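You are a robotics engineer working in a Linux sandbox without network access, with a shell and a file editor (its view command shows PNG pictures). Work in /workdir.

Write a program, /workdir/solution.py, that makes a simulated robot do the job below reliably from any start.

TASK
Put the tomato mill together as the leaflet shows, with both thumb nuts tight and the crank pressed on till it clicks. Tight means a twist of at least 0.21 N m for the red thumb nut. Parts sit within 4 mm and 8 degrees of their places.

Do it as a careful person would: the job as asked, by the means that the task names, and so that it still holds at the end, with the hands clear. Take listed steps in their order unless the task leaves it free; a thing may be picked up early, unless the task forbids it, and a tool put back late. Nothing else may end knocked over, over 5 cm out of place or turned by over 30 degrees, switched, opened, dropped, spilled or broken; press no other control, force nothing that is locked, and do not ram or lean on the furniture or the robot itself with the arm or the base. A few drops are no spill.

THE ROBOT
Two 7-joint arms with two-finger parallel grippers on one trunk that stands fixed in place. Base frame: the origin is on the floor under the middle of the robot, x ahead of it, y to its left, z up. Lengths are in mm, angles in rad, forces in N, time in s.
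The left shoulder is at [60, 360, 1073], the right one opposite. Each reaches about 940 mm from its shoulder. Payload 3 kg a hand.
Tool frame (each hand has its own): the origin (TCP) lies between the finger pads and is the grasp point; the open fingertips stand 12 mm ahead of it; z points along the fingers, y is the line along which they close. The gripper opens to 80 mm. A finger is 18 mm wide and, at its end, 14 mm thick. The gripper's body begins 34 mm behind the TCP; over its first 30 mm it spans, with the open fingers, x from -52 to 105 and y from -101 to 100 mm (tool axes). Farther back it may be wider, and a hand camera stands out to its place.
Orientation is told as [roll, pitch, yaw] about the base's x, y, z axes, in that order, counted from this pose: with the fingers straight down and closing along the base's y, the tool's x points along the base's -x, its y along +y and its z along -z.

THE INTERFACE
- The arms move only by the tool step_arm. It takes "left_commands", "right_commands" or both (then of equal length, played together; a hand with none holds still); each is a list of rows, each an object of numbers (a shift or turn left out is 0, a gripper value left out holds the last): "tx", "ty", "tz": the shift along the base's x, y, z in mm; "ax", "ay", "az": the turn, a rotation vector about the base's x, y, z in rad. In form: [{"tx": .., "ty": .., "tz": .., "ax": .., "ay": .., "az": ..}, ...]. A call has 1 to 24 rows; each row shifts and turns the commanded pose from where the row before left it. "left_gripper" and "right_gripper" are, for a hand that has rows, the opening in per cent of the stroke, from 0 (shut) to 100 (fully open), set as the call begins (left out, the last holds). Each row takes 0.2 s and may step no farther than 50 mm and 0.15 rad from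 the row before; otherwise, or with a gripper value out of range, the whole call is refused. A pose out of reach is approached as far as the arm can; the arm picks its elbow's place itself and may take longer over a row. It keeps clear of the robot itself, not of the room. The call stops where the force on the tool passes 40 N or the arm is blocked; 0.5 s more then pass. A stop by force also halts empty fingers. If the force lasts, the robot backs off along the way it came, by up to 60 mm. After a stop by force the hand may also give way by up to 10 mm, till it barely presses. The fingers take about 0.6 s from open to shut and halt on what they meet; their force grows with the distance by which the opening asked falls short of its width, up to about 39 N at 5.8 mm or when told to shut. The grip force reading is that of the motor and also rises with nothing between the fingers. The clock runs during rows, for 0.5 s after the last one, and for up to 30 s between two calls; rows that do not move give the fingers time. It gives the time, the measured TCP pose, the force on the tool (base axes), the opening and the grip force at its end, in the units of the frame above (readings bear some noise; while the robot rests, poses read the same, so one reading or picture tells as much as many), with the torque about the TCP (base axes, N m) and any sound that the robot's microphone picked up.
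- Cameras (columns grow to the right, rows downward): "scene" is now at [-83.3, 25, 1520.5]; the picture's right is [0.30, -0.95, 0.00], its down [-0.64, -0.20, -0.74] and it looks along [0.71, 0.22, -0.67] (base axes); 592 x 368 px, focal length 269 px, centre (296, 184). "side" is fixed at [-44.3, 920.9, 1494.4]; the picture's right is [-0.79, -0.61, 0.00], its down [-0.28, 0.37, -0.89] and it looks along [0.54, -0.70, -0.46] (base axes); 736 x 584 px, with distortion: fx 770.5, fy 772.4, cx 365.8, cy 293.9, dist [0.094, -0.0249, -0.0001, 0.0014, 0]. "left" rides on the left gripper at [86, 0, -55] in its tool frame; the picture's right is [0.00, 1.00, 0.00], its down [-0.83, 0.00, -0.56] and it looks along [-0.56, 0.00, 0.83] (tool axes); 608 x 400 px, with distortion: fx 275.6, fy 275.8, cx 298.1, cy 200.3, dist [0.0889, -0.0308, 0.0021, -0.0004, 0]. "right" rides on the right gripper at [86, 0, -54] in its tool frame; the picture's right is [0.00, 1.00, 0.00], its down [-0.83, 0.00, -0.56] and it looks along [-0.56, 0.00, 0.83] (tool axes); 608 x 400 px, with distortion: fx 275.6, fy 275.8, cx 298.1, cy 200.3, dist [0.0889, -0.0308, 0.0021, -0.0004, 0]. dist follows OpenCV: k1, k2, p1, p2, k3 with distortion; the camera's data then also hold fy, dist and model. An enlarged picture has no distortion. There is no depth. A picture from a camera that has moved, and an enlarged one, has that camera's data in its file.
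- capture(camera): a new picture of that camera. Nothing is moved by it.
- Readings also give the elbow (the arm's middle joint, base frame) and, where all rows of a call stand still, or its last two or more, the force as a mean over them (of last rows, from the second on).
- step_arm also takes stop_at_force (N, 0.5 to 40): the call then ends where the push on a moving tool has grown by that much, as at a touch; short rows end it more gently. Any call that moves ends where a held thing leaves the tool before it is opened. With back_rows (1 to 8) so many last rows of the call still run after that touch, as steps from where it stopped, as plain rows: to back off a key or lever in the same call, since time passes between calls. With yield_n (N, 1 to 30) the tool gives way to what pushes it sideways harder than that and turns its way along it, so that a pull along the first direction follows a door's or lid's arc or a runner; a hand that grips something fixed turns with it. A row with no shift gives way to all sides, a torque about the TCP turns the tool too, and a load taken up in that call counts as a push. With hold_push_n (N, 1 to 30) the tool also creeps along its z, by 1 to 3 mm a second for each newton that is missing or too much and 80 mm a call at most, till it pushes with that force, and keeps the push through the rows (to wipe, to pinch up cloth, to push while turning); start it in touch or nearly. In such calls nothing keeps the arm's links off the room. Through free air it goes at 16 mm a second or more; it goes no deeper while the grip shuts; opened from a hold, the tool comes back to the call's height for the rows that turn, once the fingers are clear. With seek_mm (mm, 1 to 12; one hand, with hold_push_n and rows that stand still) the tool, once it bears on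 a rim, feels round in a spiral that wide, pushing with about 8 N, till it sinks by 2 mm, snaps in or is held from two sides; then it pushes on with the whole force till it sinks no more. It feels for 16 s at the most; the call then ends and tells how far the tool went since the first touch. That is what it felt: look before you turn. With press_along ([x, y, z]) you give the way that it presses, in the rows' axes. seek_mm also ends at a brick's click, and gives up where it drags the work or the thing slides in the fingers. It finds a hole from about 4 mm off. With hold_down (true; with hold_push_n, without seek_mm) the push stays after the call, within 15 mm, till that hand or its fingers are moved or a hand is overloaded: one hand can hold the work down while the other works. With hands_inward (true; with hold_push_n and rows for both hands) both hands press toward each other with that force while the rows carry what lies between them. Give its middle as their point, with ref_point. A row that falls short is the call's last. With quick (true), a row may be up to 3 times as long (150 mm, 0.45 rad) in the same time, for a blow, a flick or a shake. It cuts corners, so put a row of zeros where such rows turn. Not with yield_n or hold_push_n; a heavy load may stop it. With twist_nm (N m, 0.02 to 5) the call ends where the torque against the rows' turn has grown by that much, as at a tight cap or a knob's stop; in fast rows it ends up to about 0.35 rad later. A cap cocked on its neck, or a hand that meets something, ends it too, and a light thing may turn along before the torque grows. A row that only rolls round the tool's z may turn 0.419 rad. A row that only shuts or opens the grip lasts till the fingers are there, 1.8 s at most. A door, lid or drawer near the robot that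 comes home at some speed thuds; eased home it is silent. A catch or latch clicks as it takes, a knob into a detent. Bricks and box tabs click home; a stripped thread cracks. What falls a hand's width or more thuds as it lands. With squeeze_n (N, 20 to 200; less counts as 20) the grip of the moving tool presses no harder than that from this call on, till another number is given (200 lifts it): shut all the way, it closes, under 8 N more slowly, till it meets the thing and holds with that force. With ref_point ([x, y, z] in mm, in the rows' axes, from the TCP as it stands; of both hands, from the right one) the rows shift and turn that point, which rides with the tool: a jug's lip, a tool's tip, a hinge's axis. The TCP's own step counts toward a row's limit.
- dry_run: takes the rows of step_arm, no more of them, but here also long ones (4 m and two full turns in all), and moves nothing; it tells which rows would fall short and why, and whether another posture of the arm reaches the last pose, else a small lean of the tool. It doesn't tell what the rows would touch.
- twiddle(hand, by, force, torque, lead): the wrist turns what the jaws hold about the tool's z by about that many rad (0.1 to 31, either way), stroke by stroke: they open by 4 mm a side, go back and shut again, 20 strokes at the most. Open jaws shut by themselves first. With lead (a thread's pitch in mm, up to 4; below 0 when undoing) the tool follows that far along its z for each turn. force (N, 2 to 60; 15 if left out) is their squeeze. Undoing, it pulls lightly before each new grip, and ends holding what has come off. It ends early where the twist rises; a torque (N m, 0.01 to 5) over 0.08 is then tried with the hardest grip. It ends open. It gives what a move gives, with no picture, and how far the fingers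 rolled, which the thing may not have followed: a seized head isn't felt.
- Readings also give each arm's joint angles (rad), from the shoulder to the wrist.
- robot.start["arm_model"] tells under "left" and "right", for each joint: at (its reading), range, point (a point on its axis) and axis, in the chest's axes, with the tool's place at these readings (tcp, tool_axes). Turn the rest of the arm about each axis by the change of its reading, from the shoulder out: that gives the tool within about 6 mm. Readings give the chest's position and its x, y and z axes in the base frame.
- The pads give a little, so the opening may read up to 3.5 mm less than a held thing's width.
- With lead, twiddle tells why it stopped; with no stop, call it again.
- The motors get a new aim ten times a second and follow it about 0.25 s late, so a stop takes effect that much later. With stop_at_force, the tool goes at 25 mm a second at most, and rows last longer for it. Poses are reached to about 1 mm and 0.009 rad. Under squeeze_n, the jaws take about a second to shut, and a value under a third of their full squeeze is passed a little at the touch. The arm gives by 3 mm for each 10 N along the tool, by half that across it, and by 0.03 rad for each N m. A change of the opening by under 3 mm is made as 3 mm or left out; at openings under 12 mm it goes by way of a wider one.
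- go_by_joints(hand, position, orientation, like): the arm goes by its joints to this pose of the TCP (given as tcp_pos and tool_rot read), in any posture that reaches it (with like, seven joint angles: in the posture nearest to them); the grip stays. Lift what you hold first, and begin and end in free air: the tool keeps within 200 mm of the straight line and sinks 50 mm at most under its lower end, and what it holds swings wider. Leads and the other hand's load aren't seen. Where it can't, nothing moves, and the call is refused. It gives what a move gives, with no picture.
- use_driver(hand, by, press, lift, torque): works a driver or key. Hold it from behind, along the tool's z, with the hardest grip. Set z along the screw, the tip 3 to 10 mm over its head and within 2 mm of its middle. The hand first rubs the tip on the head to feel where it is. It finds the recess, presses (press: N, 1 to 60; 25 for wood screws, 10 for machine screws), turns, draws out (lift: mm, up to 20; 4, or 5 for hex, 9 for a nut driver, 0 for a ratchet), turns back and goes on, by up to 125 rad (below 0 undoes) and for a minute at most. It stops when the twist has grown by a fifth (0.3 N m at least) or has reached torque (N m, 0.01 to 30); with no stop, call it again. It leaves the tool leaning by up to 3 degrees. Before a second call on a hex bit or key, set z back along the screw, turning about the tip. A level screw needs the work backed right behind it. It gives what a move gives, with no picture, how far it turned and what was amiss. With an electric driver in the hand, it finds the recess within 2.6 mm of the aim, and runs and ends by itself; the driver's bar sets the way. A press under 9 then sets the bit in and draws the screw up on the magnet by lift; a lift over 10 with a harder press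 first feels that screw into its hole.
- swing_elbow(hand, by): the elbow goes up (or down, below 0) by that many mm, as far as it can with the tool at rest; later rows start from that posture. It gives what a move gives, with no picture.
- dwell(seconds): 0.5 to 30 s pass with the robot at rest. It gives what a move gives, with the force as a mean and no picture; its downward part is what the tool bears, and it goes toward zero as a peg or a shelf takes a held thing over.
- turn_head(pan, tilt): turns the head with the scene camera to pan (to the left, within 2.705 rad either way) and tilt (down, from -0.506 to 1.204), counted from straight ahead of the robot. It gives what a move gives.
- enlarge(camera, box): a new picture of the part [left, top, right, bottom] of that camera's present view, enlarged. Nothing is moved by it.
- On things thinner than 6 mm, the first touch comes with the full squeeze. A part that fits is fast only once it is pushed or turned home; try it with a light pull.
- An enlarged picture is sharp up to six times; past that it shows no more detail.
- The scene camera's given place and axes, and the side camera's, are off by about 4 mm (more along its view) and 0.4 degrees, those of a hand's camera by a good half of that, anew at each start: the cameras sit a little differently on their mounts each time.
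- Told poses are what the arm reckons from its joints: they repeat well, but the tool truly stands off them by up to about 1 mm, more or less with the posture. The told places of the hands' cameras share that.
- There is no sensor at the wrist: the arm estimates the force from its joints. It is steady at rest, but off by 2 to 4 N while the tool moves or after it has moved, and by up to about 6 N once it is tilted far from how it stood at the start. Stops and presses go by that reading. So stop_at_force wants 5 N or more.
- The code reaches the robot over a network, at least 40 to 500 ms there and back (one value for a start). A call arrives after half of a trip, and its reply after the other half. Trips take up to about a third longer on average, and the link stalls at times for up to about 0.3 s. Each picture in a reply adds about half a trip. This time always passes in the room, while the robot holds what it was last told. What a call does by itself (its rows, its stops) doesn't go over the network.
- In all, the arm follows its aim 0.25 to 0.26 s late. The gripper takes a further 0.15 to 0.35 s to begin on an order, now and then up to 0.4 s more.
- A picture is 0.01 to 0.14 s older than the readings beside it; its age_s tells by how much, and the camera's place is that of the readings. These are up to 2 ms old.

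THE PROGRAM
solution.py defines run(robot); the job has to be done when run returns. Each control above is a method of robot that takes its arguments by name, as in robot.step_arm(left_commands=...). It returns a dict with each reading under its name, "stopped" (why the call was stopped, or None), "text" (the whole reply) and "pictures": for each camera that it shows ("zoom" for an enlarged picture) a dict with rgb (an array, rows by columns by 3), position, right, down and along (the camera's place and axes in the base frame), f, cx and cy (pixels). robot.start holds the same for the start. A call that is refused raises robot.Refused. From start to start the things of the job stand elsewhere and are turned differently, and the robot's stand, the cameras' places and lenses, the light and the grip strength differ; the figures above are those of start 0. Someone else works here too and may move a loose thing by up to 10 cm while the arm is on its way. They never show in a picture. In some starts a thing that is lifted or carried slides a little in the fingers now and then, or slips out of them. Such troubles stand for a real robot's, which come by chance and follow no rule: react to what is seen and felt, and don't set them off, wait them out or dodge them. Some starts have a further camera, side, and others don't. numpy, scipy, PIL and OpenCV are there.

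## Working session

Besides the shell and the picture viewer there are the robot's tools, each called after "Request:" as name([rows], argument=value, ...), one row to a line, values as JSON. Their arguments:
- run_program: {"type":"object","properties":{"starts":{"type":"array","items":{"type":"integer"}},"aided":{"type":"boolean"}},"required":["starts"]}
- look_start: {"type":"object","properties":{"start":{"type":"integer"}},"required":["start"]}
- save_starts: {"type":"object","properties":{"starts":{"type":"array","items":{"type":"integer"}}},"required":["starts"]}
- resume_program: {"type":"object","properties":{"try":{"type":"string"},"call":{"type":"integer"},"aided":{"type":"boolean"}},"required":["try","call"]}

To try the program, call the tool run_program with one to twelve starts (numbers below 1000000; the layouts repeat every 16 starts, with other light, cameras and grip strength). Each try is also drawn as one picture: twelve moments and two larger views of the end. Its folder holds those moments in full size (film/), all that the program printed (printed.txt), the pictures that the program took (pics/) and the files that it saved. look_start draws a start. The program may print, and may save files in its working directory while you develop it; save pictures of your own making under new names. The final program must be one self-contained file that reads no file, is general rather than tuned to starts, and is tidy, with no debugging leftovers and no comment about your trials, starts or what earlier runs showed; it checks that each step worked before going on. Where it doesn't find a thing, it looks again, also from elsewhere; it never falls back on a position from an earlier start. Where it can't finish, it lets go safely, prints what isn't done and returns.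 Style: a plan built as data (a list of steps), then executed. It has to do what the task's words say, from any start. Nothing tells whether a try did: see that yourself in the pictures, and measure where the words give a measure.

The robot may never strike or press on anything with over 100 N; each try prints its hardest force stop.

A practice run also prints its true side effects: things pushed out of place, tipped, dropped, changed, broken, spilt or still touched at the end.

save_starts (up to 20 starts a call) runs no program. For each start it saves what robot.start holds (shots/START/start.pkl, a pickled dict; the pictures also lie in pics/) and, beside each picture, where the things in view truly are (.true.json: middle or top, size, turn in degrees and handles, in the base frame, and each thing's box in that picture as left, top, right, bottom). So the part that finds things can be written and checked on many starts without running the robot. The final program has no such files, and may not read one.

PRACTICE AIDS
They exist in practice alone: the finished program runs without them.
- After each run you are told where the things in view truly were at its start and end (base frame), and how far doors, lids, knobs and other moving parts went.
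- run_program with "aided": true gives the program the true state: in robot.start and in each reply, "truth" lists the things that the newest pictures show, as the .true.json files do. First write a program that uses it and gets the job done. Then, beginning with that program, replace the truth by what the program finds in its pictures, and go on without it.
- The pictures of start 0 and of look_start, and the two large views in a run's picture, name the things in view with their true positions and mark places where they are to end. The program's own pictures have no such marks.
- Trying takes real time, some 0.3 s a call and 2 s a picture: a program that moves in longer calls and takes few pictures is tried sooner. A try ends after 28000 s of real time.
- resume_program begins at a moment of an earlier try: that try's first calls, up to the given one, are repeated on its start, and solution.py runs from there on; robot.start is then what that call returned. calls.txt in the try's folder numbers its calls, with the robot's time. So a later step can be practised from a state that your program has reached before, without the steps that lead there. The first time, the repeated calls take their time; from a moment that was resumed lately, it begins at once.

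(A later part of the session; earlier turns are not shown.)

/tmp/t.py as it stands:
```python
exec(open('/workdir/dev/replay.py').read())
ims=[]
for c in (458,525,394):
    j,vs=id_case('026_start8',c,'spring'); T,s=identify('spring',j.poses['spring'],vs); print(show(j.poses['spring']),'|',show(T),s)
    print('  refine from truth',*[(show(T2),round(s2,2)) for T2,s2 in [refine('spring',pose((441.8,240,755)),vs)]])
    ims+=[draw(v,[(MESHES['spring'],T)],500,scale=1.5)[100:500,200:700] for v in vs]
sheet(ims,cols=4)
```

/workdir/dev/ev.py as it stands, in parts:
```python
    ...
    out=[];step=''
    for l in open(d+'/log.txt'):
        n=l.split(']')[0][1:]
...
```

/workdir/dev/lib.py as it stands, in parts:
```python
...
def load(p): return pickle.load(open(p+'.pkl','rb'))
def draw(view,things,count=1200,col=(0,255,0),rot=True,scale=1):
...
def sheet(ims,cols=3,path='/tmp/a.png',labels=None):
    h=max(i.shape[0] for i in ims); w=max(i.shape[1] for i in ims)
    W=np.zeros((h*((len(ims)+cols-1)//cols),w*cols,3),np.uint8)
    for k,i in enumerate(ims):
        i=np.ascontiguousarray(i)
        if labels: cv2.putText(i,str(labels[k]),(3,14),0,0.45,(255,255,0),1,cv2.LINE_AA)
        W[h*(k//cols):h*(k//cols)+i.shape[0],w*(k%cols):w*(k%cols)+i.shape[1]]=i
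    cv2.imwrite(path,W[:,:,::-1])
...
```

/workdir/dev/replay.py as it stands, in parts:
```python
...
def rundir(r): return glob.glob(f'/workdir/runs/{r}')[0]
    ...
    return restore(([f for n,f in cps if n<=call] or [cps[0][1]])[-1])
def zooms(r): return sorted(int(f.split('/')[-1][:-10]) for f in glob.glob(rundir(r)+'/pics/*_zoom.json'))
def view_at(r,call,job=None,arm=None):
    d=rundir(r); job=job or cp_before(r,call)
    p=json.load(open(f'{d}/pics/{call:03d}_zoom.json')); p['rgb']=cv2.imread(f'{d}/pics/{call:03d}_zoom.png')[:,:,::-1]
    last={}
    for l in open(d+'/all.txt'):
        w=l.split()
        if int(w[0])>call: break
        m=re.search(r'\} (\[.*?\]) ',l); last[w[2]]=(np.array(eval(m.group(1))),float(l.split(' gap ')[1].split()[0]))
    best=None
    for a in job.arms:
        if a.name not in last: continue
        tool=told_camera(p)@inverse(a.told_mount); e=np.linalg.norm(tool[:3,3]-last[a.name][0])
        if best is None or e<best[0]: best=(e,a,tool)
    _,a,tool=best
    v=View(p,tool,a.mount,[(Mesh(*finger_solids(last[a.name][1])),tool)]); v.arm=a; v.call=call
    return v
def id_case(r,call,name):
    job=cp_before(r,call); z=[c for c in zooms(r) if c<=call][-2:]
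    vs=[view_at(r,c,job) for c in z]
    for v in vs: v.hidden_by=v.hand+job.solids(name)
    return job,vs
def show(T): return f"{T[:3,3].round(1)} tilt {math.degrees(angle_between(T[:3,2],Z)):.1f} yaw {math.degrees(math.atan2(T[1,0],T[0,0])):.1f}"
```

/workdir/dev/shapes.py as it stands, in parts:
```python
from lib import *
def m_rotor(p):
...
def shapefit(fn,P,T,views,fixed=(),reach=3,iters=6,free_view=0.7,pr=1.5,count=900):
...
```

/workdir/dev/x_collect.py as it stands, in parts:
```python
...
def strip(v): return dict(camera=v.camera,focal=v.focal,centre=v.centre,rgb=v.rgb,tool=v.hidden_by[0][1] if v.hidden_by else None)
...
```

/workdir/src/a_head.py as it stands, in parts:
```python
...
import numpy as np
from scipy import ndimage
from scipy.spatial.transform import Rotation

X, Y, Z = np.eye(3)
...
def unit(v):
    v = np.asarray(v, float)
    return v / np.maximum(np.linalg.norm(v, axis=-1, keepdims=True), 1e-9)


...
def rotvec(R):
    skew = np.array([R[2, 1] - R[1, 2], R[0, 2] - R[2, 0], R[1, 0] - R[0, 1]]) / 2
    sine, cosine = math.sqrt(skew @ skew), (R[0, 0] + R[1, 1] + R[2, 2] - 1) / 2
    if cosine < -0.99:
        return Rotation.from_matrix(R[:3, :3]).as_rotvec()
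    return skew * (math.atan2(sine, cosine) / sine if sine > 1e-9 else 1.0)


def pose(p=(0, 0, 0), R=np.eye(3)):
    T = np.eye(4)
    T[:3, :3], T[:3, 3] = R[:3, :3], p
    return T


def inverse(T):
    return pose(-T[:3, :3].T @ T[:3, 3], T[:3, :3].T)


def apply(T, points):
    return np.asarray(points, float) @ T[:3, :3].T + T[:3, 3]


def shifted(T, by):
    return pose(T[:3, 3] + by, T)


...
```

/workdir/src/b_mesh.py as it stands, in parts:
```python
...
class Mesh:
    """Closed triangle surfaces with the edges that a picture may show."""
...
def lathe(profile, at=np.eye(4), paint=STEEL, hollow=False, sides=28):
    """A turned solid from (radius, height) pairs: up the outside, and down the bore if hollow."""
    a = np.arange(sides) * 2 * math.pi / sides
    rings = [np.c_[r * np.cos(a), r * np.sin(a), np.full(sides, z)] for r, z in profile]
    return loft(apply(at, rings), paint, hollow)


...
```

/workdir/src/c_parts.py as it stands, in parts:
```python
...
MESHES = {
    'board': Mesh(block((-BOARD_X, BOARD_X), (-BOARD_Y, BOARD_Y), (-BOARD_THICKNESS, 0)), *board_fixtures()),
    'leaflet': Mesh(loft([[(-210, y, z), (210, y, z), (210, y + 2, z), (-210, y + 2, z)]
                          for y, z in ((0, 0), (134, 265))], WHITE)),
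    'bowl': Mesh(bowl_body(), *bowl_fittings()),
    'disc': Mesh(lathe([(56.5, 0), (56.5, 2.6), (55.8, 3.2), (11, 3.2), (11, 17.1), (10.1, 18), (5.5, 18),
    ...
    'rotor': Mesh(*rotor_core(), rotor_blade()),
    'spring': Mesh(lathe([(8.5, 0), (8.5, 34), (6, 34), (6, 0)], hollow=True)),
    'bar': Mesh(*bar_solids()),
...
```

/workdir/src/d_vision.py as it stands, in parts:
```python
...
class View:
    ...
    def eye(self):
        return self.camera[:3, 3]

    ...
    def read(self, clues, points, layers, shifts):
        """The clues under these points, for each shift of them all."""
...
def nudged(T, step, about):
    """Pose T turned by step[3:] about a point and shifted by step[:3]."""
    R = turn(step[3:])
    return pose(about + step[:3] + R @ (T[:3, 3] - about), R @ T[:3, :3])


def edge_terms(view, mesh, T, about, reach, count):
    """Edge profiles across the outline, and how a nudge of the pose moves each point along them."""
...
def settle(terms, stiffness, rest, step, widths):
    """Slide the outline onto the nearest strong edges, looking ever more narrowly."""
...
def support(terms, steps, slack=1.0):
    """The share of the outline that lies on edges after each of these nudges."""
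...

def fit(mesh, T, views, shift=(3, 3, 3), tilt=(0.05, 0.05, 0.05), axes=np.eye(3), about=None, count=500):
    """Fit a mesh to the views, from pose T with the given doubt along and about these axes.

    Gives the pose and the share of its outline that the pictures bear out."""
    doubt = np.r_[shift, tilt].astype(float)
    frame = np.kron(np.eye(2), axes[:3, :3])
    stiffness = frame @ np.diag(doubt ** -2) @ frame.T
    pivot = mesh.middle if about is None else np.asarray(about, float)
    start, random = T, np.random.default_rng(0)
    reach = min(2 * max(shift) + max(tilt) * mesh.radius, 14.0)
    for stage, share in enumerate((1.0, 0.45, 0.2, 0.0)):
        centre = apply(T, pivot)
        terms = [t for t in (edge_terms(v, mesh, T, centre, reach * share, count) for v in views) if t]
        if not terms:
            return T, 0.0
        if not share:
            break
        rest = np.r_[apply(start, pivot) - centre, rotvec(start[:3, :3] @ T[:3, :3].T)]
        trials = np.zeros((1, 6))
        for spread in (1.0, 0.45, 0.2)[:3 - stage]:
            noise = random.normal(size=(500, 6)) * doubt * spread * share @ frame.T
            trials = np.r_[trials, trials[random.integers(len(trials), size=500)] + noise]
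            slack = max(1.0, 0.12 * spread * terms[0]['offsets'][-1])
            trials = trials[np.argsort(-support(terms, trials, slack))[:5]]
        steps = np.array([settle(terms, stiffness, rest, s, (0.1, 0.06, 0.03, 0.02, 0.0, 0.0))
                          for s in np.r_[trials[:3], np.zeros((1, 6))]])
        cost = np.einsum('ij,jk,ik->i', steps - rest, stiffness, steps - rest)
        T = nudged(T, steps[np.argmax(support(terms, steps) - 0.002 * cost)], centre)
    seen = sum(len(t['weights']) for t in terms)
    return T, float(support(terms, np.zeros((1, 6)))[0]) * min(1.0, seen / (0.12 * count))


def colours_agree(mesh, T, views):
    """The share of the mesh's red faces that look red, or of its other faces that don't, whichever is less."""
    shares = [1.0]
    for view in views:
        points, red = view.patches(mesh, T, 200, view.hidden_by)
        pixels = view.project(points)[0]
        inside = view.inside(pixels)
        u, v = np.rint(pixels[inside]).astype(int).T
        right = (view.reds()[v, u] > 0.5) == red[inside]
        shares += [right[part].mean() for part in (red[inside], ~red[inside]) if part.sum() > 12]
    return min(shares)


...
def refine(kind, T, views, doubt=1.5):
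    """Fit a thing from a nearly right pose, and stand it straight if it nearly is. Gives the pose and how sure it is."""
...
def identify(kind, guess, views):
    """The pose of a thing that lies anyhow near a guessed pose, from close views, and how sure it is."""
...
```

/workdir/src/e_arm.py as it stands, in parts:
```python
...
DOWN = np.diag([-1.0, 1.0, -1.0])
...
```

View /tmp/a.png

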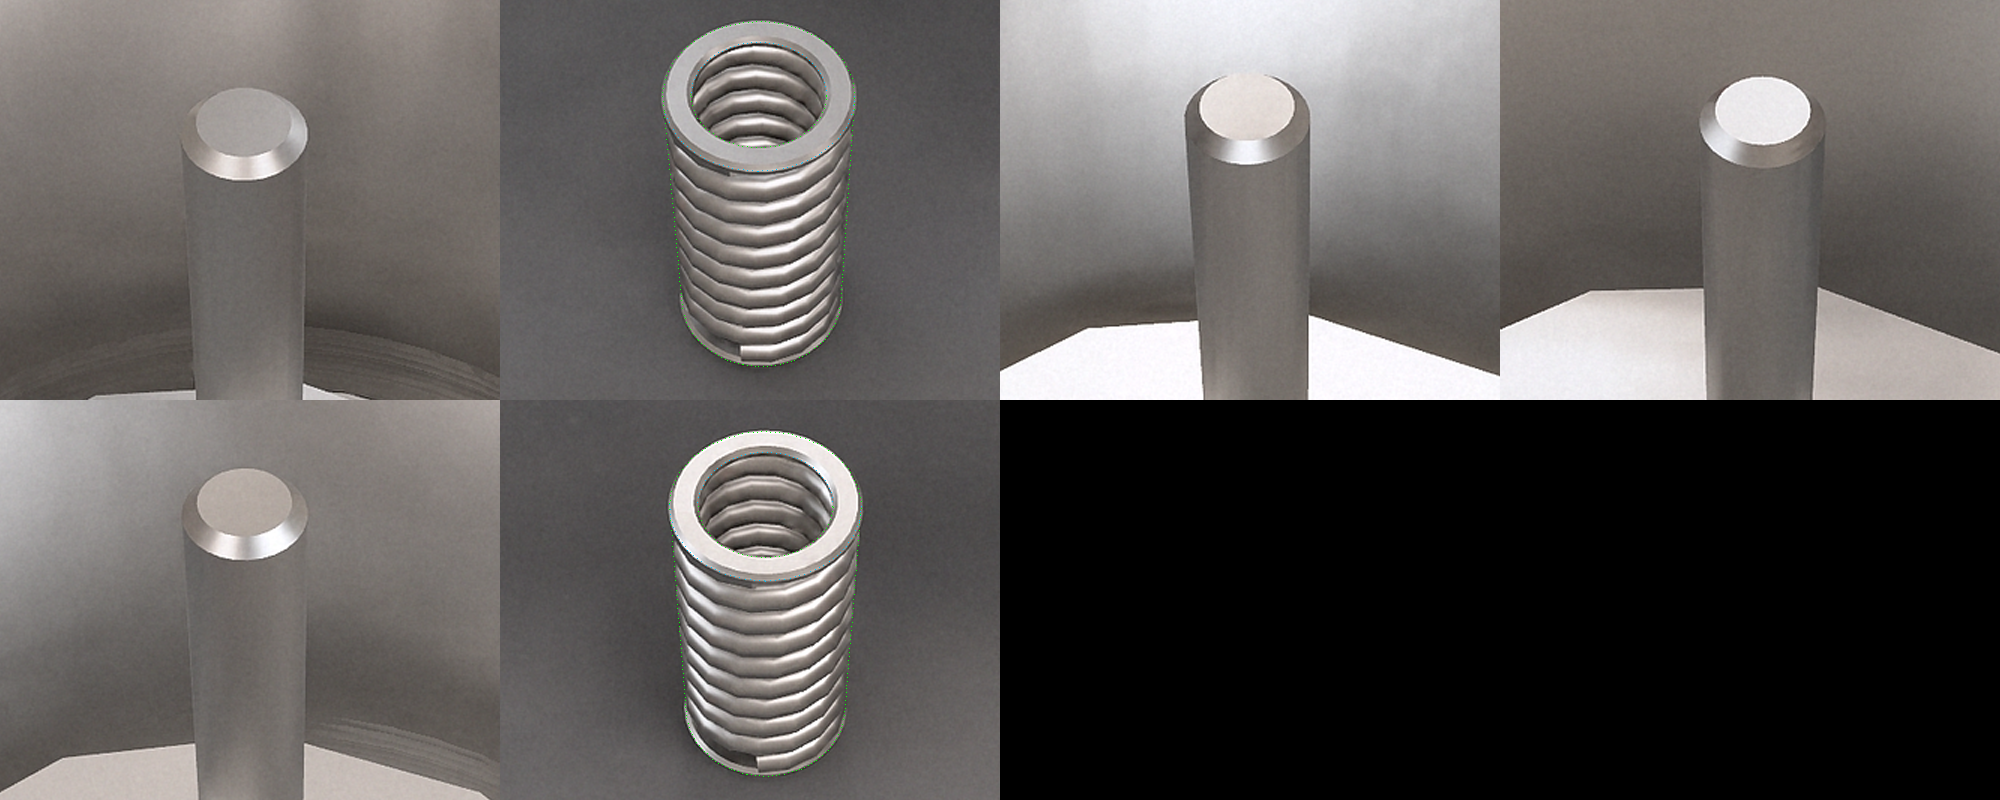

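```bash
cd /workdir && python3 - <<'EOF'
s=open('dev/replay.py').read()
s=s.replace("""def zooms(r): return sorted(int(f.split('/')[-1][:-10]) for f in glob.glob(rundir(r)+'/pics/*_zoom.json'))""",
"""def zoommap(r):
    pics=sorted(int(f.split('/')[-1][:-10]) for f in glob.glob(rundir(r)+'/pics/*_zoom.json'))
    calls=[int(l.split()[0]) for l in open(rundir(r)+'/calls.txt') if l.strip().endswith('enlarge')]
    return dict(zip(calls,pics))
def zooms(r): return sorted(zoommap(r))""")
s=s.replace("""p=json.load(open(f'{d}/pics/{call:03d}_zoom.json')); p['rgb']=cv2.imread(f'{d}/pics/{call:03d}_zoom.png')""","""n=zoommap(r)[call]; p=json.load(open(f'{d}/pics/{n:03d}_zoom.json')); p['rgb']=cv2.imread(f'{d}/pics/{n:03d}_zoom.png')""")
open('dev/replay.py','w').write(s)
EOF
timeout 300 python3 -u /tmp/t.py
```

```text
[443.4 242.8 755.3] tilt 0.6 yaw 20.4 | [444.2 242.7 752.5] tilt 0.0 yaw -1.7 0.5689252837609389
  refine from truth ('[442.6 238.  754.3] tilt 8.0 yaw -3.8', 0.51)
[442.8 242.6 754.9] tilt 0.3 yaw 68.6 | [442.9 241.6 752.9] tilt 0.0 yaw 70.1 0.5541596041329468
  refine from truth ('[442.9 241.6 752.9] tilt 0.0 yaw 2.4', 0.55)
[443.7 242.5 754.8] tilt 0.3 yaw -173.5 | [441.5 239.4 755. ] tilt 0.0 yaw -3.9 0.6232068122031615
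  refine from truth ('[441.5 239.4 755. ] tilt 0.0 yaw -5.0', 0.63)
```

View /tmp/a.png

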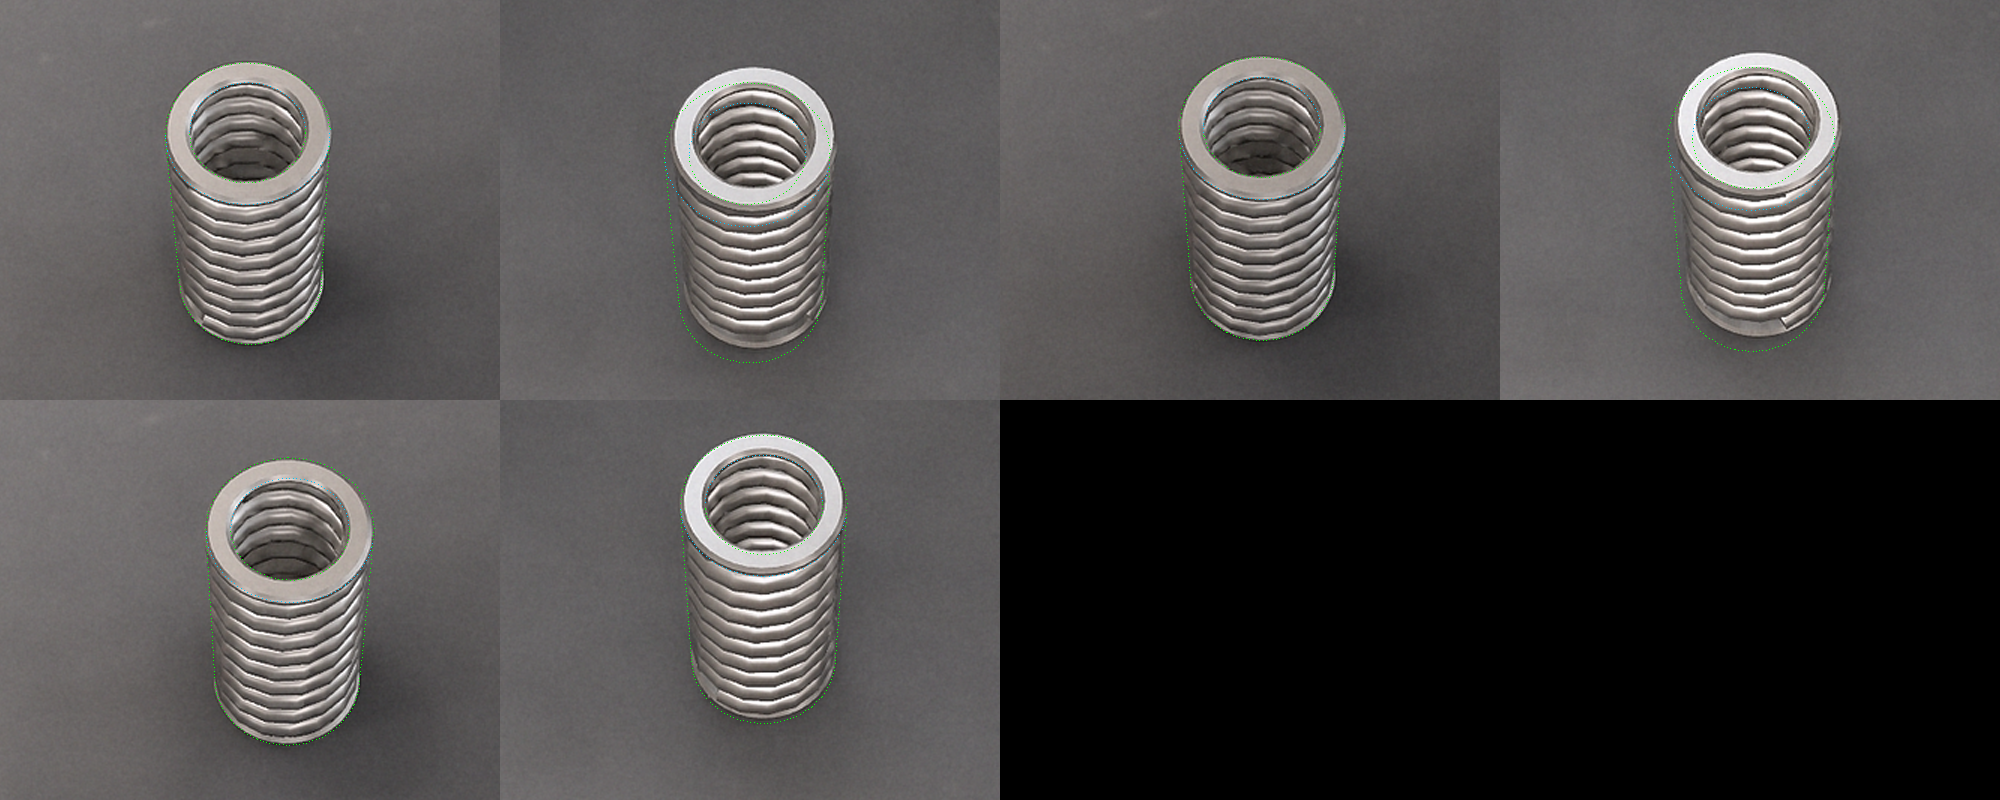

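```bash
cd /workdir && python3 - <<'EOF'
s=open('src/d_vision.py').read()
a=s.index("def fit(mesh, T, views"); b=s.index("def colours_agree")
s=s[:a]+'''def fit(mesh, T, views, shift=(3, 3, 3), tilt=(0.05, 0.05, 0.05), axes=np.eye(3), about=None, count=500):
    """Fit a mesh to one or two views, from pose T with the given doubt along and about these axes.

    Two lines of sight may miss each other a little. Gives the pose and the share of its outline that is borne out."""
    doubt = np.r_[shift, tilt, 0.4].astype(float)
    frame = block_diag(axes[:3, :3], axes[:3, :3], 1)
    stiffness = frame @ np.diag(doubt ** -2) @ frame.T
    pivot = mesh.middle if about is None else np.asarray(about, float)
    between = unit(np.cross(apply(T, pivot) - views[0].eye, views[-1].eye - views[0].eye))
    start, skew, random = T, 0.0, np.random.default_rng(0)
    reach = min(2 * max(shift) + max(tilt) * mesh.radius, 14.0)
    for stage, share in enumerate((1.0, 0.45, 0.2, 0.0)):
        centre, terms = apply(T, pivot), []
        for view, side in zip(views, (between, -between)):
            t = edge_terms(view, mesh, shifted(T, skew * side), centre, reach * share, count)
            terms += [{**t, 'jac': np.c_[t['jac'], t['jac'][:, :3] @ side]}] if t else []
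        if not terms:
            return T, 0.0
        if not share:
            break
        rest = np.r_[apply(start, pivot) - centre, rotvec(start[:3, :3] @ T[:3, :3].T), -skew]
        trials = np.zeros((1, 7))
        for spread in (1.0, 0.45, 0.2)[:3 - stage]:
            noise = random.normal(size=(500, 7)) * doubt * spread * share @ frame.T
            trials = np.r_[trials, trials[random.integers(len(trials), size=500)] + noise]
            slack = max(1.0, 0.12 * spread * terms[0]['offsets'][-1])
            trials = trials[np.argsort(-support(terms, trials, slack))[:5]]
        steps = np.array([settle(terms, stiffness, rest, s, (0.1, 0.06, 0.03, 0.02, 0.0, 0.0))
                          for s in np.r_[trials[:3], np.zeros((1, 7))]])
        cost = np.einsum('ij,jk,ik->i', steps - rest, stiffness, steps - rest)
        step = steps[np.argmax(support(terms, steps) - 0.002 * cost)]
        T, skew = nudged(T, step[:6], centre), skew + step[6]
    seen = sum(len(t['weights']) for t in terms)
    return T, float(support(terms, np.zeros((1, 7)))[0]) * min(1.0, seen / (0.12 * count))


'''+s[b:]
open('src/d_vision.py','w').write(s)
s=open('src/a_head.py').read()
s=s.replace("from scipy import ndimage\n","from scipy import ndimage\nfrom scipy.linalg import block_diag\n")
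open('src/a_head.py','w').write(s)
EOF
timeout 300 python3 -u /tmp/t.py
cat > /tmp/t2.py <<'EOF'
exec(open('/workdir/dev/replay.py').read())
src=open('/workdir/dev/shapes.py').read().replace('from lib import *','')
exec(src)
def m(p):
    ro,ri,c,t,rc,rb,h=(p[k] for k in 'ro ri c t rc rb h'.split())
    return [lathe([(ro-c,0),(ro,c),(ro,t-c),(rc,t),(rc,h-t),(ro,h-t+c),(ro,h-c),(ro-c,h),(ri+c,h),(ri,h-c),(ri,c),(ri+c,0)],hollow=True)]
P=dict(ro=8.5,ri=5.9,c=.5,t=1.6,rc=8.2,rb=6,h=34)
ims=[]
for r,cs in (('026_start8',(394,330,265)),('026_start7',(244,308)),('026_start13',None),('026_start9',None)):
  cs=cs or [int(l[1:].split(']')[0]) for l in open(rundir(r)+'/log.txt') if ' id ' in l and 'spring' in l][1:2]
  for c in cs:
    j,vs=id_case(r,c,'spring'); T,s=identify('spring',j.poses['spring'],vs)
    Q,T,mesh=shapefit(m,P,T,vs,fixed=('rb','h'),reach=1,pr=.5)
    ims+=[draw(v,[(mesh,T)],700,scale=2)[130:630,350:850] for v in vs[:1]]
sheet(ims,cols=4)
EOF
timeout 500 python3 -u /tmp/t2.py
```

```text
[443.4 242.8 755.3] tilt 0.6 yaw 20.4 | [443.3 242.6 754.6] tilt 0.0 yaw -7.3 0.6547250154803843
  refine from truth ('[443.3 242.6 754.5] tilt 0.0 yaw -16.4', 0.65)
[442.8 242.6 754.9] tilt 0.3 yaw 68.6 | [442.  241.6 754.8] tilt 0.0 yaw 69.9 0.6455483743635618
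  refine from truth ('[442.  241.6 754.9] tilt 0.0 yaw -5.4', 0.63)
[443.7 242.5 754.8] tilt 0.3 yaw -173.5 | [441.5 239.4 755. ] tilt 0.0 yaw -6.5 0.6263469731334546
  refine from truth ('[441.5 239.4 755. ] tilt 0.0 yaw -7.5', 0.62)
{'ro': 8.41, 'ri': 6.03, 'c': 0.02, 't': 1.91, 'rc': 7.84, 'rb': 6.0, 'h': 34.0}
 score 0.78 he [-0.16 -0.66 -0.46] mid [441.3  239.27 770.69] axis [0. 0. 1.] x [ 0.99 -0.13 -0.  ] size [16.82 16.82 34.  ]
{'ro': 8.34, 'ri': 5.96, 'c': 0.01, 't': 1.79, 'rc': 8.3, 'rb': 6.0, 'h': 34.0}
 score 0.76 he [-0.38 -0.32 -0.2 ] mid [441.32 239.74 771.62] axis [-0.  0.  1.] x [ 1.   -0.09  0.  ] size [16.67 16.67 34.  ]
{'ro': 8.23, 'ri': 5.98, 'c': -0.0, 't': 2.03, 'rc': 8.08, 'rb': 6.0, 'h': 34.0}
 score 0.75 he [-0.34  0.3   0.24] mid [441.81 240.21 772.64] axis [-0.01  0.01  1.  ] x [ 0.99 -0.11  0.01] size [16.46 16.46 34.01]
{'ro': 7.93, 'ri': 6.06, 'c': 0.03, 't': 1.98, 'rc': 8.15, 'rb': 6.0, 'h': 34.0}
 score 0.83 he [-0.    1.33  0.88] mid [392.76 357.11 775.43] axis [-0. -0.  1.] x [ 1.   -0.02  0.  ] size [16.3 16.3 34. ]
{'ro': 8.12, 'ri': 6.2, 'c': 0.03, 't': 1.95, 'rc': 8.25, 'rb': 6.0, 'h': 34.0}
 score 0.82 he [ 0.39 -0.21 -0.15] mid [426.51 244.42 772.08] axis [-0.01 -0.01  1.  ] x [-0.    1.    0.01] size [16.49 16.49 34.  ]
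{'ro': 8.05, 'ri': 6.13, 'c': 0.04, 't': 2.0, 'rc': 8.17, 'rb': 6.0, 'h': 34.0}
 score 0.8 he [0.12 0.99 0.68] mid [583.74 390.64 774.79] axis [-0. -0.  1.] x [0.99 0.11 0.  ] size [16.35 16.35 34.  ]
{'ro': 8.32, 'ri': 5.92, 'c': -0.01, 't': 2.0, 'rc': 8.27, 'rb': 6.0, 'h': 34.0}
 score 0.75 he [-0.61 -0.16 -0.1 ] mid [497.93 409.73 772.25] axis [-0.01 -0.    1.  ] x [1.   0.09 0.01] size [16.64 16.64 34.01]
```

View /tmp/a.png

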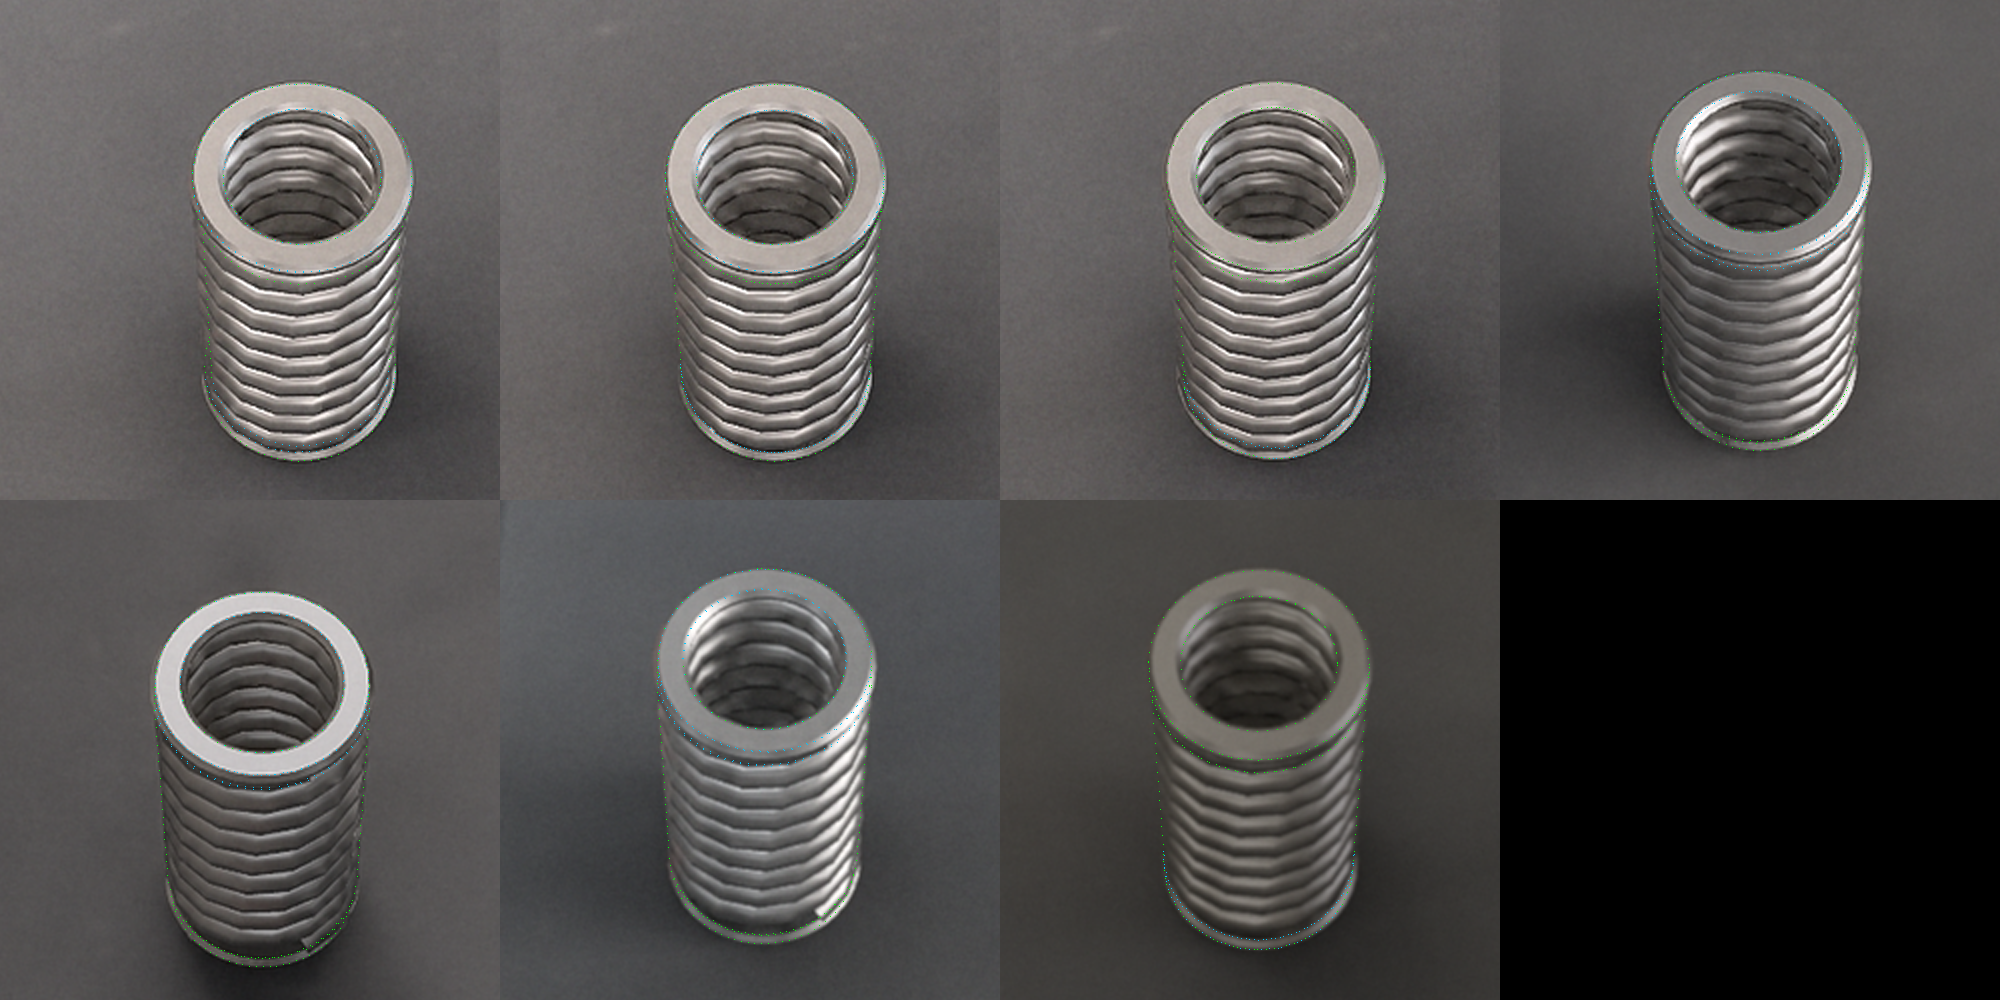

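```bash
cd /workdir && cat > /tmp/t3.py <<'EOF'
exec(open('/workdir/dev/replay.py').read())
models={'A':MESHES['spring'],
'B':Mesh(lathe([(8.1,0),(8.5,.4),(8.5,1.2),(8.15,1.5),(8.15,32.5),(8.5,32.8),(8.5,33.6),(8.1,34),(6.4,34),(6,33.6),(6,.4),(6.4,0)],hollow=True)),
'C':Mesh(lathe([(8.1,0),(8.5,.4),(8.2,1.5),(8.2,32.5),(8.5,33.6),(8.1,34),(6.4,34),(6,33.6),(6,.4),(6.4,0)],hollow=True)),
'D':Mesh(lathe([(8.0,0),(8.4,.4),(8.4,33.6),(8.0,34),(6.4,34),(6,33.6),(6,.4),(6.4,0)],hollow=True))}
cases=[]
for d in sorted(glob.glob('/workdir/runs/02[56]*')):
    r=d.split('/')[-1]; step='';seen=set()
    for l in open(d+'/log.txt'):
        if ' STEP ' in l: step=l.split('STEP ')[1].strip()
        if ' MOVE ' in l: ask=' ask 0 ' in l
        if 'sight_load' in l and step=='spring' and ask:
            c=int(l[1:].split(']')[0])
            if c not in seen: seen.add(c); cases.append((r,c))
print(len(cases)); rng=np.random.default_rng(0); ims=[]
for r,c in cases:
    v=view_at(r,c); out=[]
    for k,m in models.items():
        res=[];ss=[]
        for dx,dz in ((0,0),(1.2,0),(-1.2,0),(0,1),(0,-1),(1,-1),(-1,1)):
            T0=v.tool@pose((dx,0,37+dz),DOWN)
            T,s=fit(m,T0,[v],(1,.3,.7),(.01,.012,.01),v.tool,(0,0,37)); L=inverse(v.tool)@T
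            res.append(L[[0,2],3]); ss.append(s)
        res=np.array(res); u=res[:,0]*0.72+(res[:,1]-37)*0.69   # across the line of sight
        out.append(f'{k} {np.mean(ss):.2f} x{np.median(res[:,0]):5.1f} z{np.median(res[:,1]):5.1f} sp {np.ptp(u):.1f}')
    print(r,c,' | '.join(out))
EOF
timeout 550 python3 -u /tmp/t3.py
```

```text
21[ WARN:0@0.252] global loadsave.cpp:275 findDecoder imread_('/workdir/runs/025_start0/pics/309_zoom.png'): can't open/read file: check file path/integrity
Traceback (most recent call last):
  File "/tmp/t3.py", line 17, in <module>
    v=view_at(r,c); out=[]
  File "<string>", line 14, in view_at
TypeError: 'NoneType' object is not subscriptable
```

```bash
cd /workdir && sed -i 's/02\[56\]\*/026*/' /tmp/t3.py && timeout 550 python3 -u /tmp/t3.py
```

```text
16
026_start12 252 A 0.68 x -0.7 z 37.3 sp 0.7 | B 0.69 x  0.2 z 36.6 sp 0.0 | C 0.75 x  0.3 z 36.5 sp 0.0 | D 0.72 x  0.6 z 36.3 sp 0.7
026_start12 318 A 0.71 x -2.0 z 36.9 sp 0.0 | B 0.67 x -0.9 z 36.2 sp 0.7 | C 0.73 x -0.9 z 36.2 sp 0.0 | D 0.73 x -0.7 z 35.9 sp 0.0
026_start12 372 A 0.71 x  2.0 z 36.6 sp 0.7 | B 0.69 x  2.8 z 36.0 sp 0.9 | C 0.75 x  1.6 z 36.4 sp 0.6 | D 0.72 x  1.7 z 36.3 sp 1.1
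026_start12 437 A 0.65 x  0.8 z 38.7 sp 0.1 | B 0.60 x  2.0 z 37.8 sp 0.0 | C 0.67 x  2.1 z 37.7 sp 0.0 | D 0.65 x  2.2 z 37.6 sp 0.0
026_start12 502 A 0.67 x  1.9 z 37.2 sp 0.6 | B 0.65 x  1.0 z 37.4 sp 1.7 | C 0.69 x  1.3 z 37.3 sp 0.6 | D 0.66 x  1.6 z 37.0 sp 1.7
026_start13 232 A 0.66 x  0.2 z 37.9 sp 0.0 | B 0.64 x  1.2 z 37.2 sp 0.0 | C 0.70 x  1.2 z 37.2 sp 0.0 | D 0.68 x  1.5 z 37.0 sp 0.0
026_start7 272 A 0.81 x  0.2 z 37.0 sp 0.0 | B 0.72 x  1.3 z 36.2 sp 0.0 | C 0.83 x  1.3 z 36.1 sp 0.0 | D 0.83 x  1.4 z 36.0 sp 0.0
026_start7 336 A 0.67 x  0.8 z 37.5 sp 0.2 | B 0.65 x  1.7 z 36.9 sp 0.0 | C 0.74 x  1.8 z 36.8 sp 0.8 | D 0.72 x -0.0 z 37.5 sp 0.8
026_start8 228 A 0.76 x  1.0 z 37.1 sp 0.0 | B 0.71 x  2.0 z 36.4 sp 0.4 | C 0.77 x  2.1 z 36.3 sp 0.5 | D 0.78 x  2.3 z 36.1 sp 0.5
026_start8 293 A 0.70 x -1.1 z 38.4 sp 0.7 | B 0.71 x -0.2 z 37.7 sp 0.0 | C 0.78 x -0.1 z 37.7 sp 0.7 | D 0.77 x -1.5 z 38.2 sp 0.7
026_start8 357 A 0.68 x  0.6 z 38.6 sp 0.0 | B 0.62 x  1.8 z 37.6 sp 0.0 | C 0.68 x  1.8 z 37.6 sp 0.0 | D 0.69 x  1.9 z 37.6 sp 0.5
026_start8 420 A 0.78 x  0.8 z 38.3 sp 0.0 | B 0.65 x  1.8 z 37.5 sp 0.2 | C 0.74 x  1.9 z 37.4 sp 0.0 | D 0.76 x  2.0 z 37.3 sp 0.0
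026_start8 488 A 0.70 x  2.2 z 36.8 sp 0.9 | B 0.63 x  3.2 z 36.0 sp 1.4 | C 0.74 x  1.6 z 36.7 sp 0.6 | D 0.75 x  1.7 z 36.6 sp 0.0
026_start8 553 A 0.63 x  0.3 z 37.3 sp 0.4 | B 0.61 x  1.5 z 36.3 sp 0.1 | C 0.66 x  1.6 z 36.2 sp 1.0 | D 0.63 x  0.7 z 36.6 sp 0.6
026_start8 605 A 0.71 x  0.2 z 36.3 sp 0.0 | B 0.63 x  1.1 z 35.6 sp 0.5 | C 0.71 x  1.2 z 35.5 sp 0.4 | D 0.72 x  1.4 z 35.3 sp 0.6
026_start9 232 A 0.76 x  0.5 z 37.6 sp 0.6 | B 0.69 x  2.8 z 36.4 sp 0.7 | C 0.78 x  3.0 z 36.2 sp 0.6 | D 0.77 x  1.7 z 36.7 sp 0.0
```

```bash
cd /workdir && python3 - <<'EOF'
s=open('src/c_parts.py').read()
s=s.replace("""    'spring': Mesh(lathe([(8.5, 0), (8.5, 34), (6, 34), (6, 0)], hollow=True)),""","""    'spring': Mesh(lathe([(8.1, 0), (8.5, 0.4), (8.2, 1.5), (8.2, 32.5), (8.5, 33.6), (8.1, 34), (6.4, 34), (6, 33.6),
                          (6, 0.4), (6.4, 0)], hollow=True)),""")
open('src/c_parts.py','w').write(s)
EOF
awk '/STEP crank/{p=1} p' runs/026_start9/log.txt | cut -c1-220 | sed -n 20,60p; awk '/STEP bar/{p=1} p' runs/026_start14/log.txt | cut -c1-220 | sed -n 1,36p
```

```text
[672]    mark 0.79 n1 d [-0.14  0.56 -0.2 ] r [ 0.04 -0.01  0.  ]
[672]    TOP rotor [520.03  13.5  920.38] d [-1.19  0.7  -1.21]
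[676]    confirm 0.77 n1 d [-0.18  0.35  0.42] r [ 0.59 -0.33 -0.  ]
[688]    sight_load 0.71 n1 d [-0.69  0.01 -0.75] r [-0.04  2.53 -1.02]
[688]    sight_load 0.71 n1 d [-0.68  0.   -0.76] r [-0.01  2.65 -1.05]
[689]    confirm 0.79 n1 d [0.56 0.09 0.19] r [0.01 0.01 0.02]
[691]    * step_arm ['stop_at_force'] right [521.0, 13.8, 936.4] F [0.6, 1.4, 1.0] M [-0.36, 0.04, 0.21] gap 21.3 {'stopped': 'the force on the tool changed by as much as was asked; the commanded pose now lies on the '}
[692]    * step_arm ['hold_push_n', 'seek_mm'] right [519.5, 16.3, 922.7] F [-0.2, 1.7, 0.9] M [-0.25, 0.13, 0.14] gap 21.3 {'stopped': 'it sank and bears again, or is held from two sides; the commanded pose is now the m
[692]    release crank [  1.8  -2.  153. ] tilt 0.5 yaw 0.7 F [-0.2  1.7  0.9] gap 21.3
[693]    * step_arm ['hold_push_n'] right [520.4, 16.0, 921.5] F [-3.1, -4.7, 24.2] M [-0.27, 0.12, 0.11] gap 21.3 {'stopped': None, 'heard': 'snap'}
[700]   id 0.80 bowl [520.9  14.4 754.3] tilt 0.1 yaw 172.4
[700] STEP crank
[705]   id 0.64 crank [515.5  13.5 905.4] tilt 0.0 yaw 171.9
[705] MOVE crank right c0.8 ask 0 [516.  14. 919.] lean 0 yaw -8 -> relay t0 [ 546. -280.  769.] lean 0 yaw -0 2.6s
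[709]    confirm 0.66 n1 d [ 0.9   0.87 -0.45] r [ 0.13 -0.76  0.76]
[720]    * step_arm [] right [549.3, -280.8, 918.7] F [-0.1, -0.4, -7.2] M [-0.13, 0.07, 0.32] gap 21.6 {'stopped': 'the force on the tool passed its limit at 40 N (the readings are from after the stop); the', 'stops so 
[720] SETBACK Setback('the right hand did not get there (stopped in row 3 (right hand): the force on the tool passed its limit at 40 N (the readings are from after the stop); the commanded pose is now the measured one)')
[721]    * step_arm [] right [551.8, -282.1, 917.3] F [-2.2, -0.9, -2.6] M [-0.22, -0.07, 0.15] gap 21.6 {'stopped': 'the force on the tool passed its limit at 50 N (the readings are from after the stop); the', 'stops so
[722]    * step_arm [] right [552.2, -282.8, 917.2] F [-0.6, 0.2, -4.7] M [-0.13, 0.14, 0.21] gap 21.6 {'stopped': 'the force on the tool passed its limit at 40 N (the readings are from after the stop); the', 'stops so f
[723]    * step_arm [] right [553.4, -283.5, 917.4] F [-3.2, -1.7, -3.1] M [-0.25, 0.22, 0.13] gap 21.6 {'stopped': 'the force on the tool passed its limit at 42 N (the readings are from after the stop); the', 'stops so 
[724]    * step_arm ['stop_at_force'] right [553.2, -283.8, 917.7] F [-1.1, -0.5, -6.6] M [-0.24, -0.04, 0.06] gap 21.6 {'stopped': 'the force on the tool changed by as much as was asked; the commanded pose now lies on t
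[724]    release crank [-72.5 291.1 148.9] tilt 0.9 yaw 7.1 F [-1.1 -0.5 -6.6] gap 21.6
[731]   id 0.09 bowl [494.   10.3 774.8] tilt 5.6 yaw 20.8
[759]   id 0.69 bowl [ 553.1 -286.6  754.6] tilt 0.2 yaw -178.9
[759] STEP crank
[763]   id 0.66 crank [ 550.9 -286.1  906.2] tilt 2.9 yaw -177.5
[766]    confirm 0.67 n1 d [-0.21  0.06  0.13] r [ 0.09 -0.34 -0.07]
[771]    release crank [  1.9  -0.6 151.8] tilt 2.8 yaw 1.0 F [-1.1  0.2  3.1] gap 21.6
[772]    * step_arm ['hold_push_n'] right [553.1, -285.7, 919.7] F [-1.7, 0.6, 26.5] M [-0.28, -0.01, 0.12] gap 21.6 {'stopped': None, 'stops so far': '4, the hardest at 50 N'}
[773]    * step_arm ['hold_push_n'] right [553.3, -285.6, 919.7] F [-3.1, 0.5, 30.8] M [-0.28, 0.06, 0.11] gap 21.6 {'stopped': None, 'stops so far': '4, the hardest at 50 N'}
[774]    * step_arm ['hold_push_n'] right [553.5, -285.6, 919.7] F [-3.1, 0.3, 30.7] M [-0.31, 0.05, 0.11] gap 21.6 {'stopped': None, 'stops so far': '4, the hardest at 50 N'}
[782]   id 0.79 bowl [ 552.8 -286.7  754.6] tilt 0.0 yaw -178.9
[782] STEP crank
[786]   id 0.63 crank [ 552.8 -286.   905.2] tilt 0.0 yaw -176.3
[789]    confirm 0.69 n1 d [-1.28  0.7   0.3 ] r [-0.11 -0.98 -0.25]
[796]    release crank [  1.2  -1.2 150.9] tilt 0.0 yaw 2.6 F [0.6 1.2 1.8] gap 21.6
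[797]    * step_arm ['hold_push_n'] right [553.7, -285.3, 919.5] F [-6.2, -0.1, 27.7] M [-0.38, 0.2, 0.25] gap 21.6 {'stopped': None, 'stops so far': '4, the hardest at 50 N'}
[798]    * step_arm ['hold_push_n'] right [553.7, -285.3, 919.5] F [-5.5, -0.1, 31.6] M [-0.39, 0.17, 0.25] gap 21.6 {'stopped': None, 'stops so far': '4, the hardest at 50 N'}
[799]    * step_arm ['hold_push_n'] right [553.8, -285.3, 919.5] F [-5.6, -0.1, 31.3] M [-0.38, 0.15, 0.26] gap 21.6 {'stopped': None, 'stops so far': '4, the hardest at 50 N'}
[807]   id 0.79 bowl [ 552.7 -286.8  754.7] tilt 0.1 yaw -178.9
[807] STEP crank
[253] STEP bar
[257]   id 0.86 bar [ 737.1 -373.3  760.5] tilt 0.0 yaw 91.1
[257] MOVE bar right c0.0 ask 0 [ 737. -373.  769.] lean 0 yaw 91 -> FIT [665. -74. 898.] lean 0 yaw 91 0.1s
[261]   id 0.71 bowl [665.  -75.4 753.1] tilt 0.4 yaw -88.9
[274]    mark 0.60 n1 d [-0.02  0.73  0.92] r [ 0.25 -0.04 -0.  ]
[274]    mark 0.60 n1 d [-0.95  0.93  1.86] r [0.24 0.05 0.  ]
[274]    mark 0.78 n1 d [-0.38  0.39  1.34] r [-0.01 -0.02 -0.  ]
[274]    TOP rotor [664.75 -74.98 920.06] d [-0.26  0.85  0.88]
[274]    mark 0.59 n1 d [ 2.16 -1.82  2.45] r [ 0.11 -0.03 -0.06]
[274]    mark 0.64 n1 d [-1.35 -1.92  2.42] r [0.09 0.02 0.05]
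[274]    mark 0.58 n1 d [ 0.19  6.7  -2.88] r [ 0.09 -0.14  0.  ]
[274]    TOP bowl [663.81  35.81 904.07] d [0.31 0.5  0.34]
[274]    mark 0.58 n1 d [-2.52 -3.71 -3.31] r [-0.04  0.06 -0.02]
[274]    mark 0.67 n1 d [-0.66  1.42  1.37] r [-0.01 -0.08 -0.02]
[274]    TOP bowl [ 668.31 -184.96  904.69] d [0.44 0.09 0.16]
[279]    confirm 0.93 n1 d [-0.12  0.93  0.53] r [0.06 0.   0.08]
[291]    sight_load 0.76 n1 d [ 0.12  0.07 -0.21] r [-0.02  0.33 -0.1 ]
[291]    sight_load 0.76 n1 d [ 0.18  0.08 -0.32] r [-0.04  0.15 -0.12]
[292]    confirm 0.76 n1 d [ 0.34  0.17 -0.1 ] r [ 0.01 -0.01  0.  ]
[304]    release bar [ -0.1   0.3 135.9] tilt 0.3 yaw -179.9 F [ 0.6  1.2 -1.8] gap 25.8
[306] STEP bar
[312]   id 0.84 bar [669.6 -74.3 879.5] tilt 0.0 yaw 91.3
[312] SETBACK Setback('no hand can get at the bar')
[316]   id 0.64 bowl [665.1 -75.  753. ] tilt 0.3 yaw -88.8
[316] STEP bar
[320]   id 0.83 bar [669.6 -73.9 879.5] tilt 0.0 yaw 91.2
[320] SETBACK Setback('no hand can get at the bar')
[324]   id 0.64 bowl [665.1 -75.4 753.3] tilt 0.4 yaw -88.7
[324] STEP bar
[328]   id 0.82 bar [669.9 -74.2 879.1] tilt 0.0 yaw 91.2
[328] SETBACK Setback('no hand can get at the bar')
[332]   id 0.65 bowl [664.8 -75.4 753.3] tilt 0.4 yaw -88.6
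[332] STEP bar
[336]   id 0.83 bar [669.8 -74.  878.9] tilt 0.0 yaw 91.2
[336] SETBACK Setback('no hand can get at the bar')
[340]   id 0.65 bowl [665.1 -75.3 753.5] tilt 0.4 yaw -88.7
```

```bash
cd /workdir && cat > /tmp/t.py <<'EOF'
exec(open('/workdir/dev/replay.py').read())
ims=[]
for r,c,n in (('026_start9',705,'crank'),('026_start14',312,'bar')):
    j,vs=id_case(r,c,n); T,s=identify(n,j.poses[n],vs); print(show(j.poses[n]),'|',show(T),s)
    T2,s2=refine(n,j.poses[n],vs); print('  refine from guess',show(T2),s2)
    ims+=[draw(v,[(MESHES[n],T)],900,scale=1.5) for v in vs]
sheet(ims,cols=2)
EOF
timeout 300 python3 -u /tmp/t.py
```

```text
[518.9  16.3 907.2] tilt 0.4 yaw 173.0 | [515.6  13.9 905.8] tilt 0.0 yaw 172.0 0.6488351402898863
  refine from guess [515.6  13.9 905.8] tilt 0.0 yaw 172.0 0.6467780095137916
[665.9 -74.9 889. ] tilt 0.5 yaw 91.2 | [669.5 -74.4 879.6] tilt 0.0 yaw 91.3 0.8310816450583641
  refine from guess [666.4 -75.7 887.7] tilt 0.0 yaw 91.3 0.7609466567744138
```

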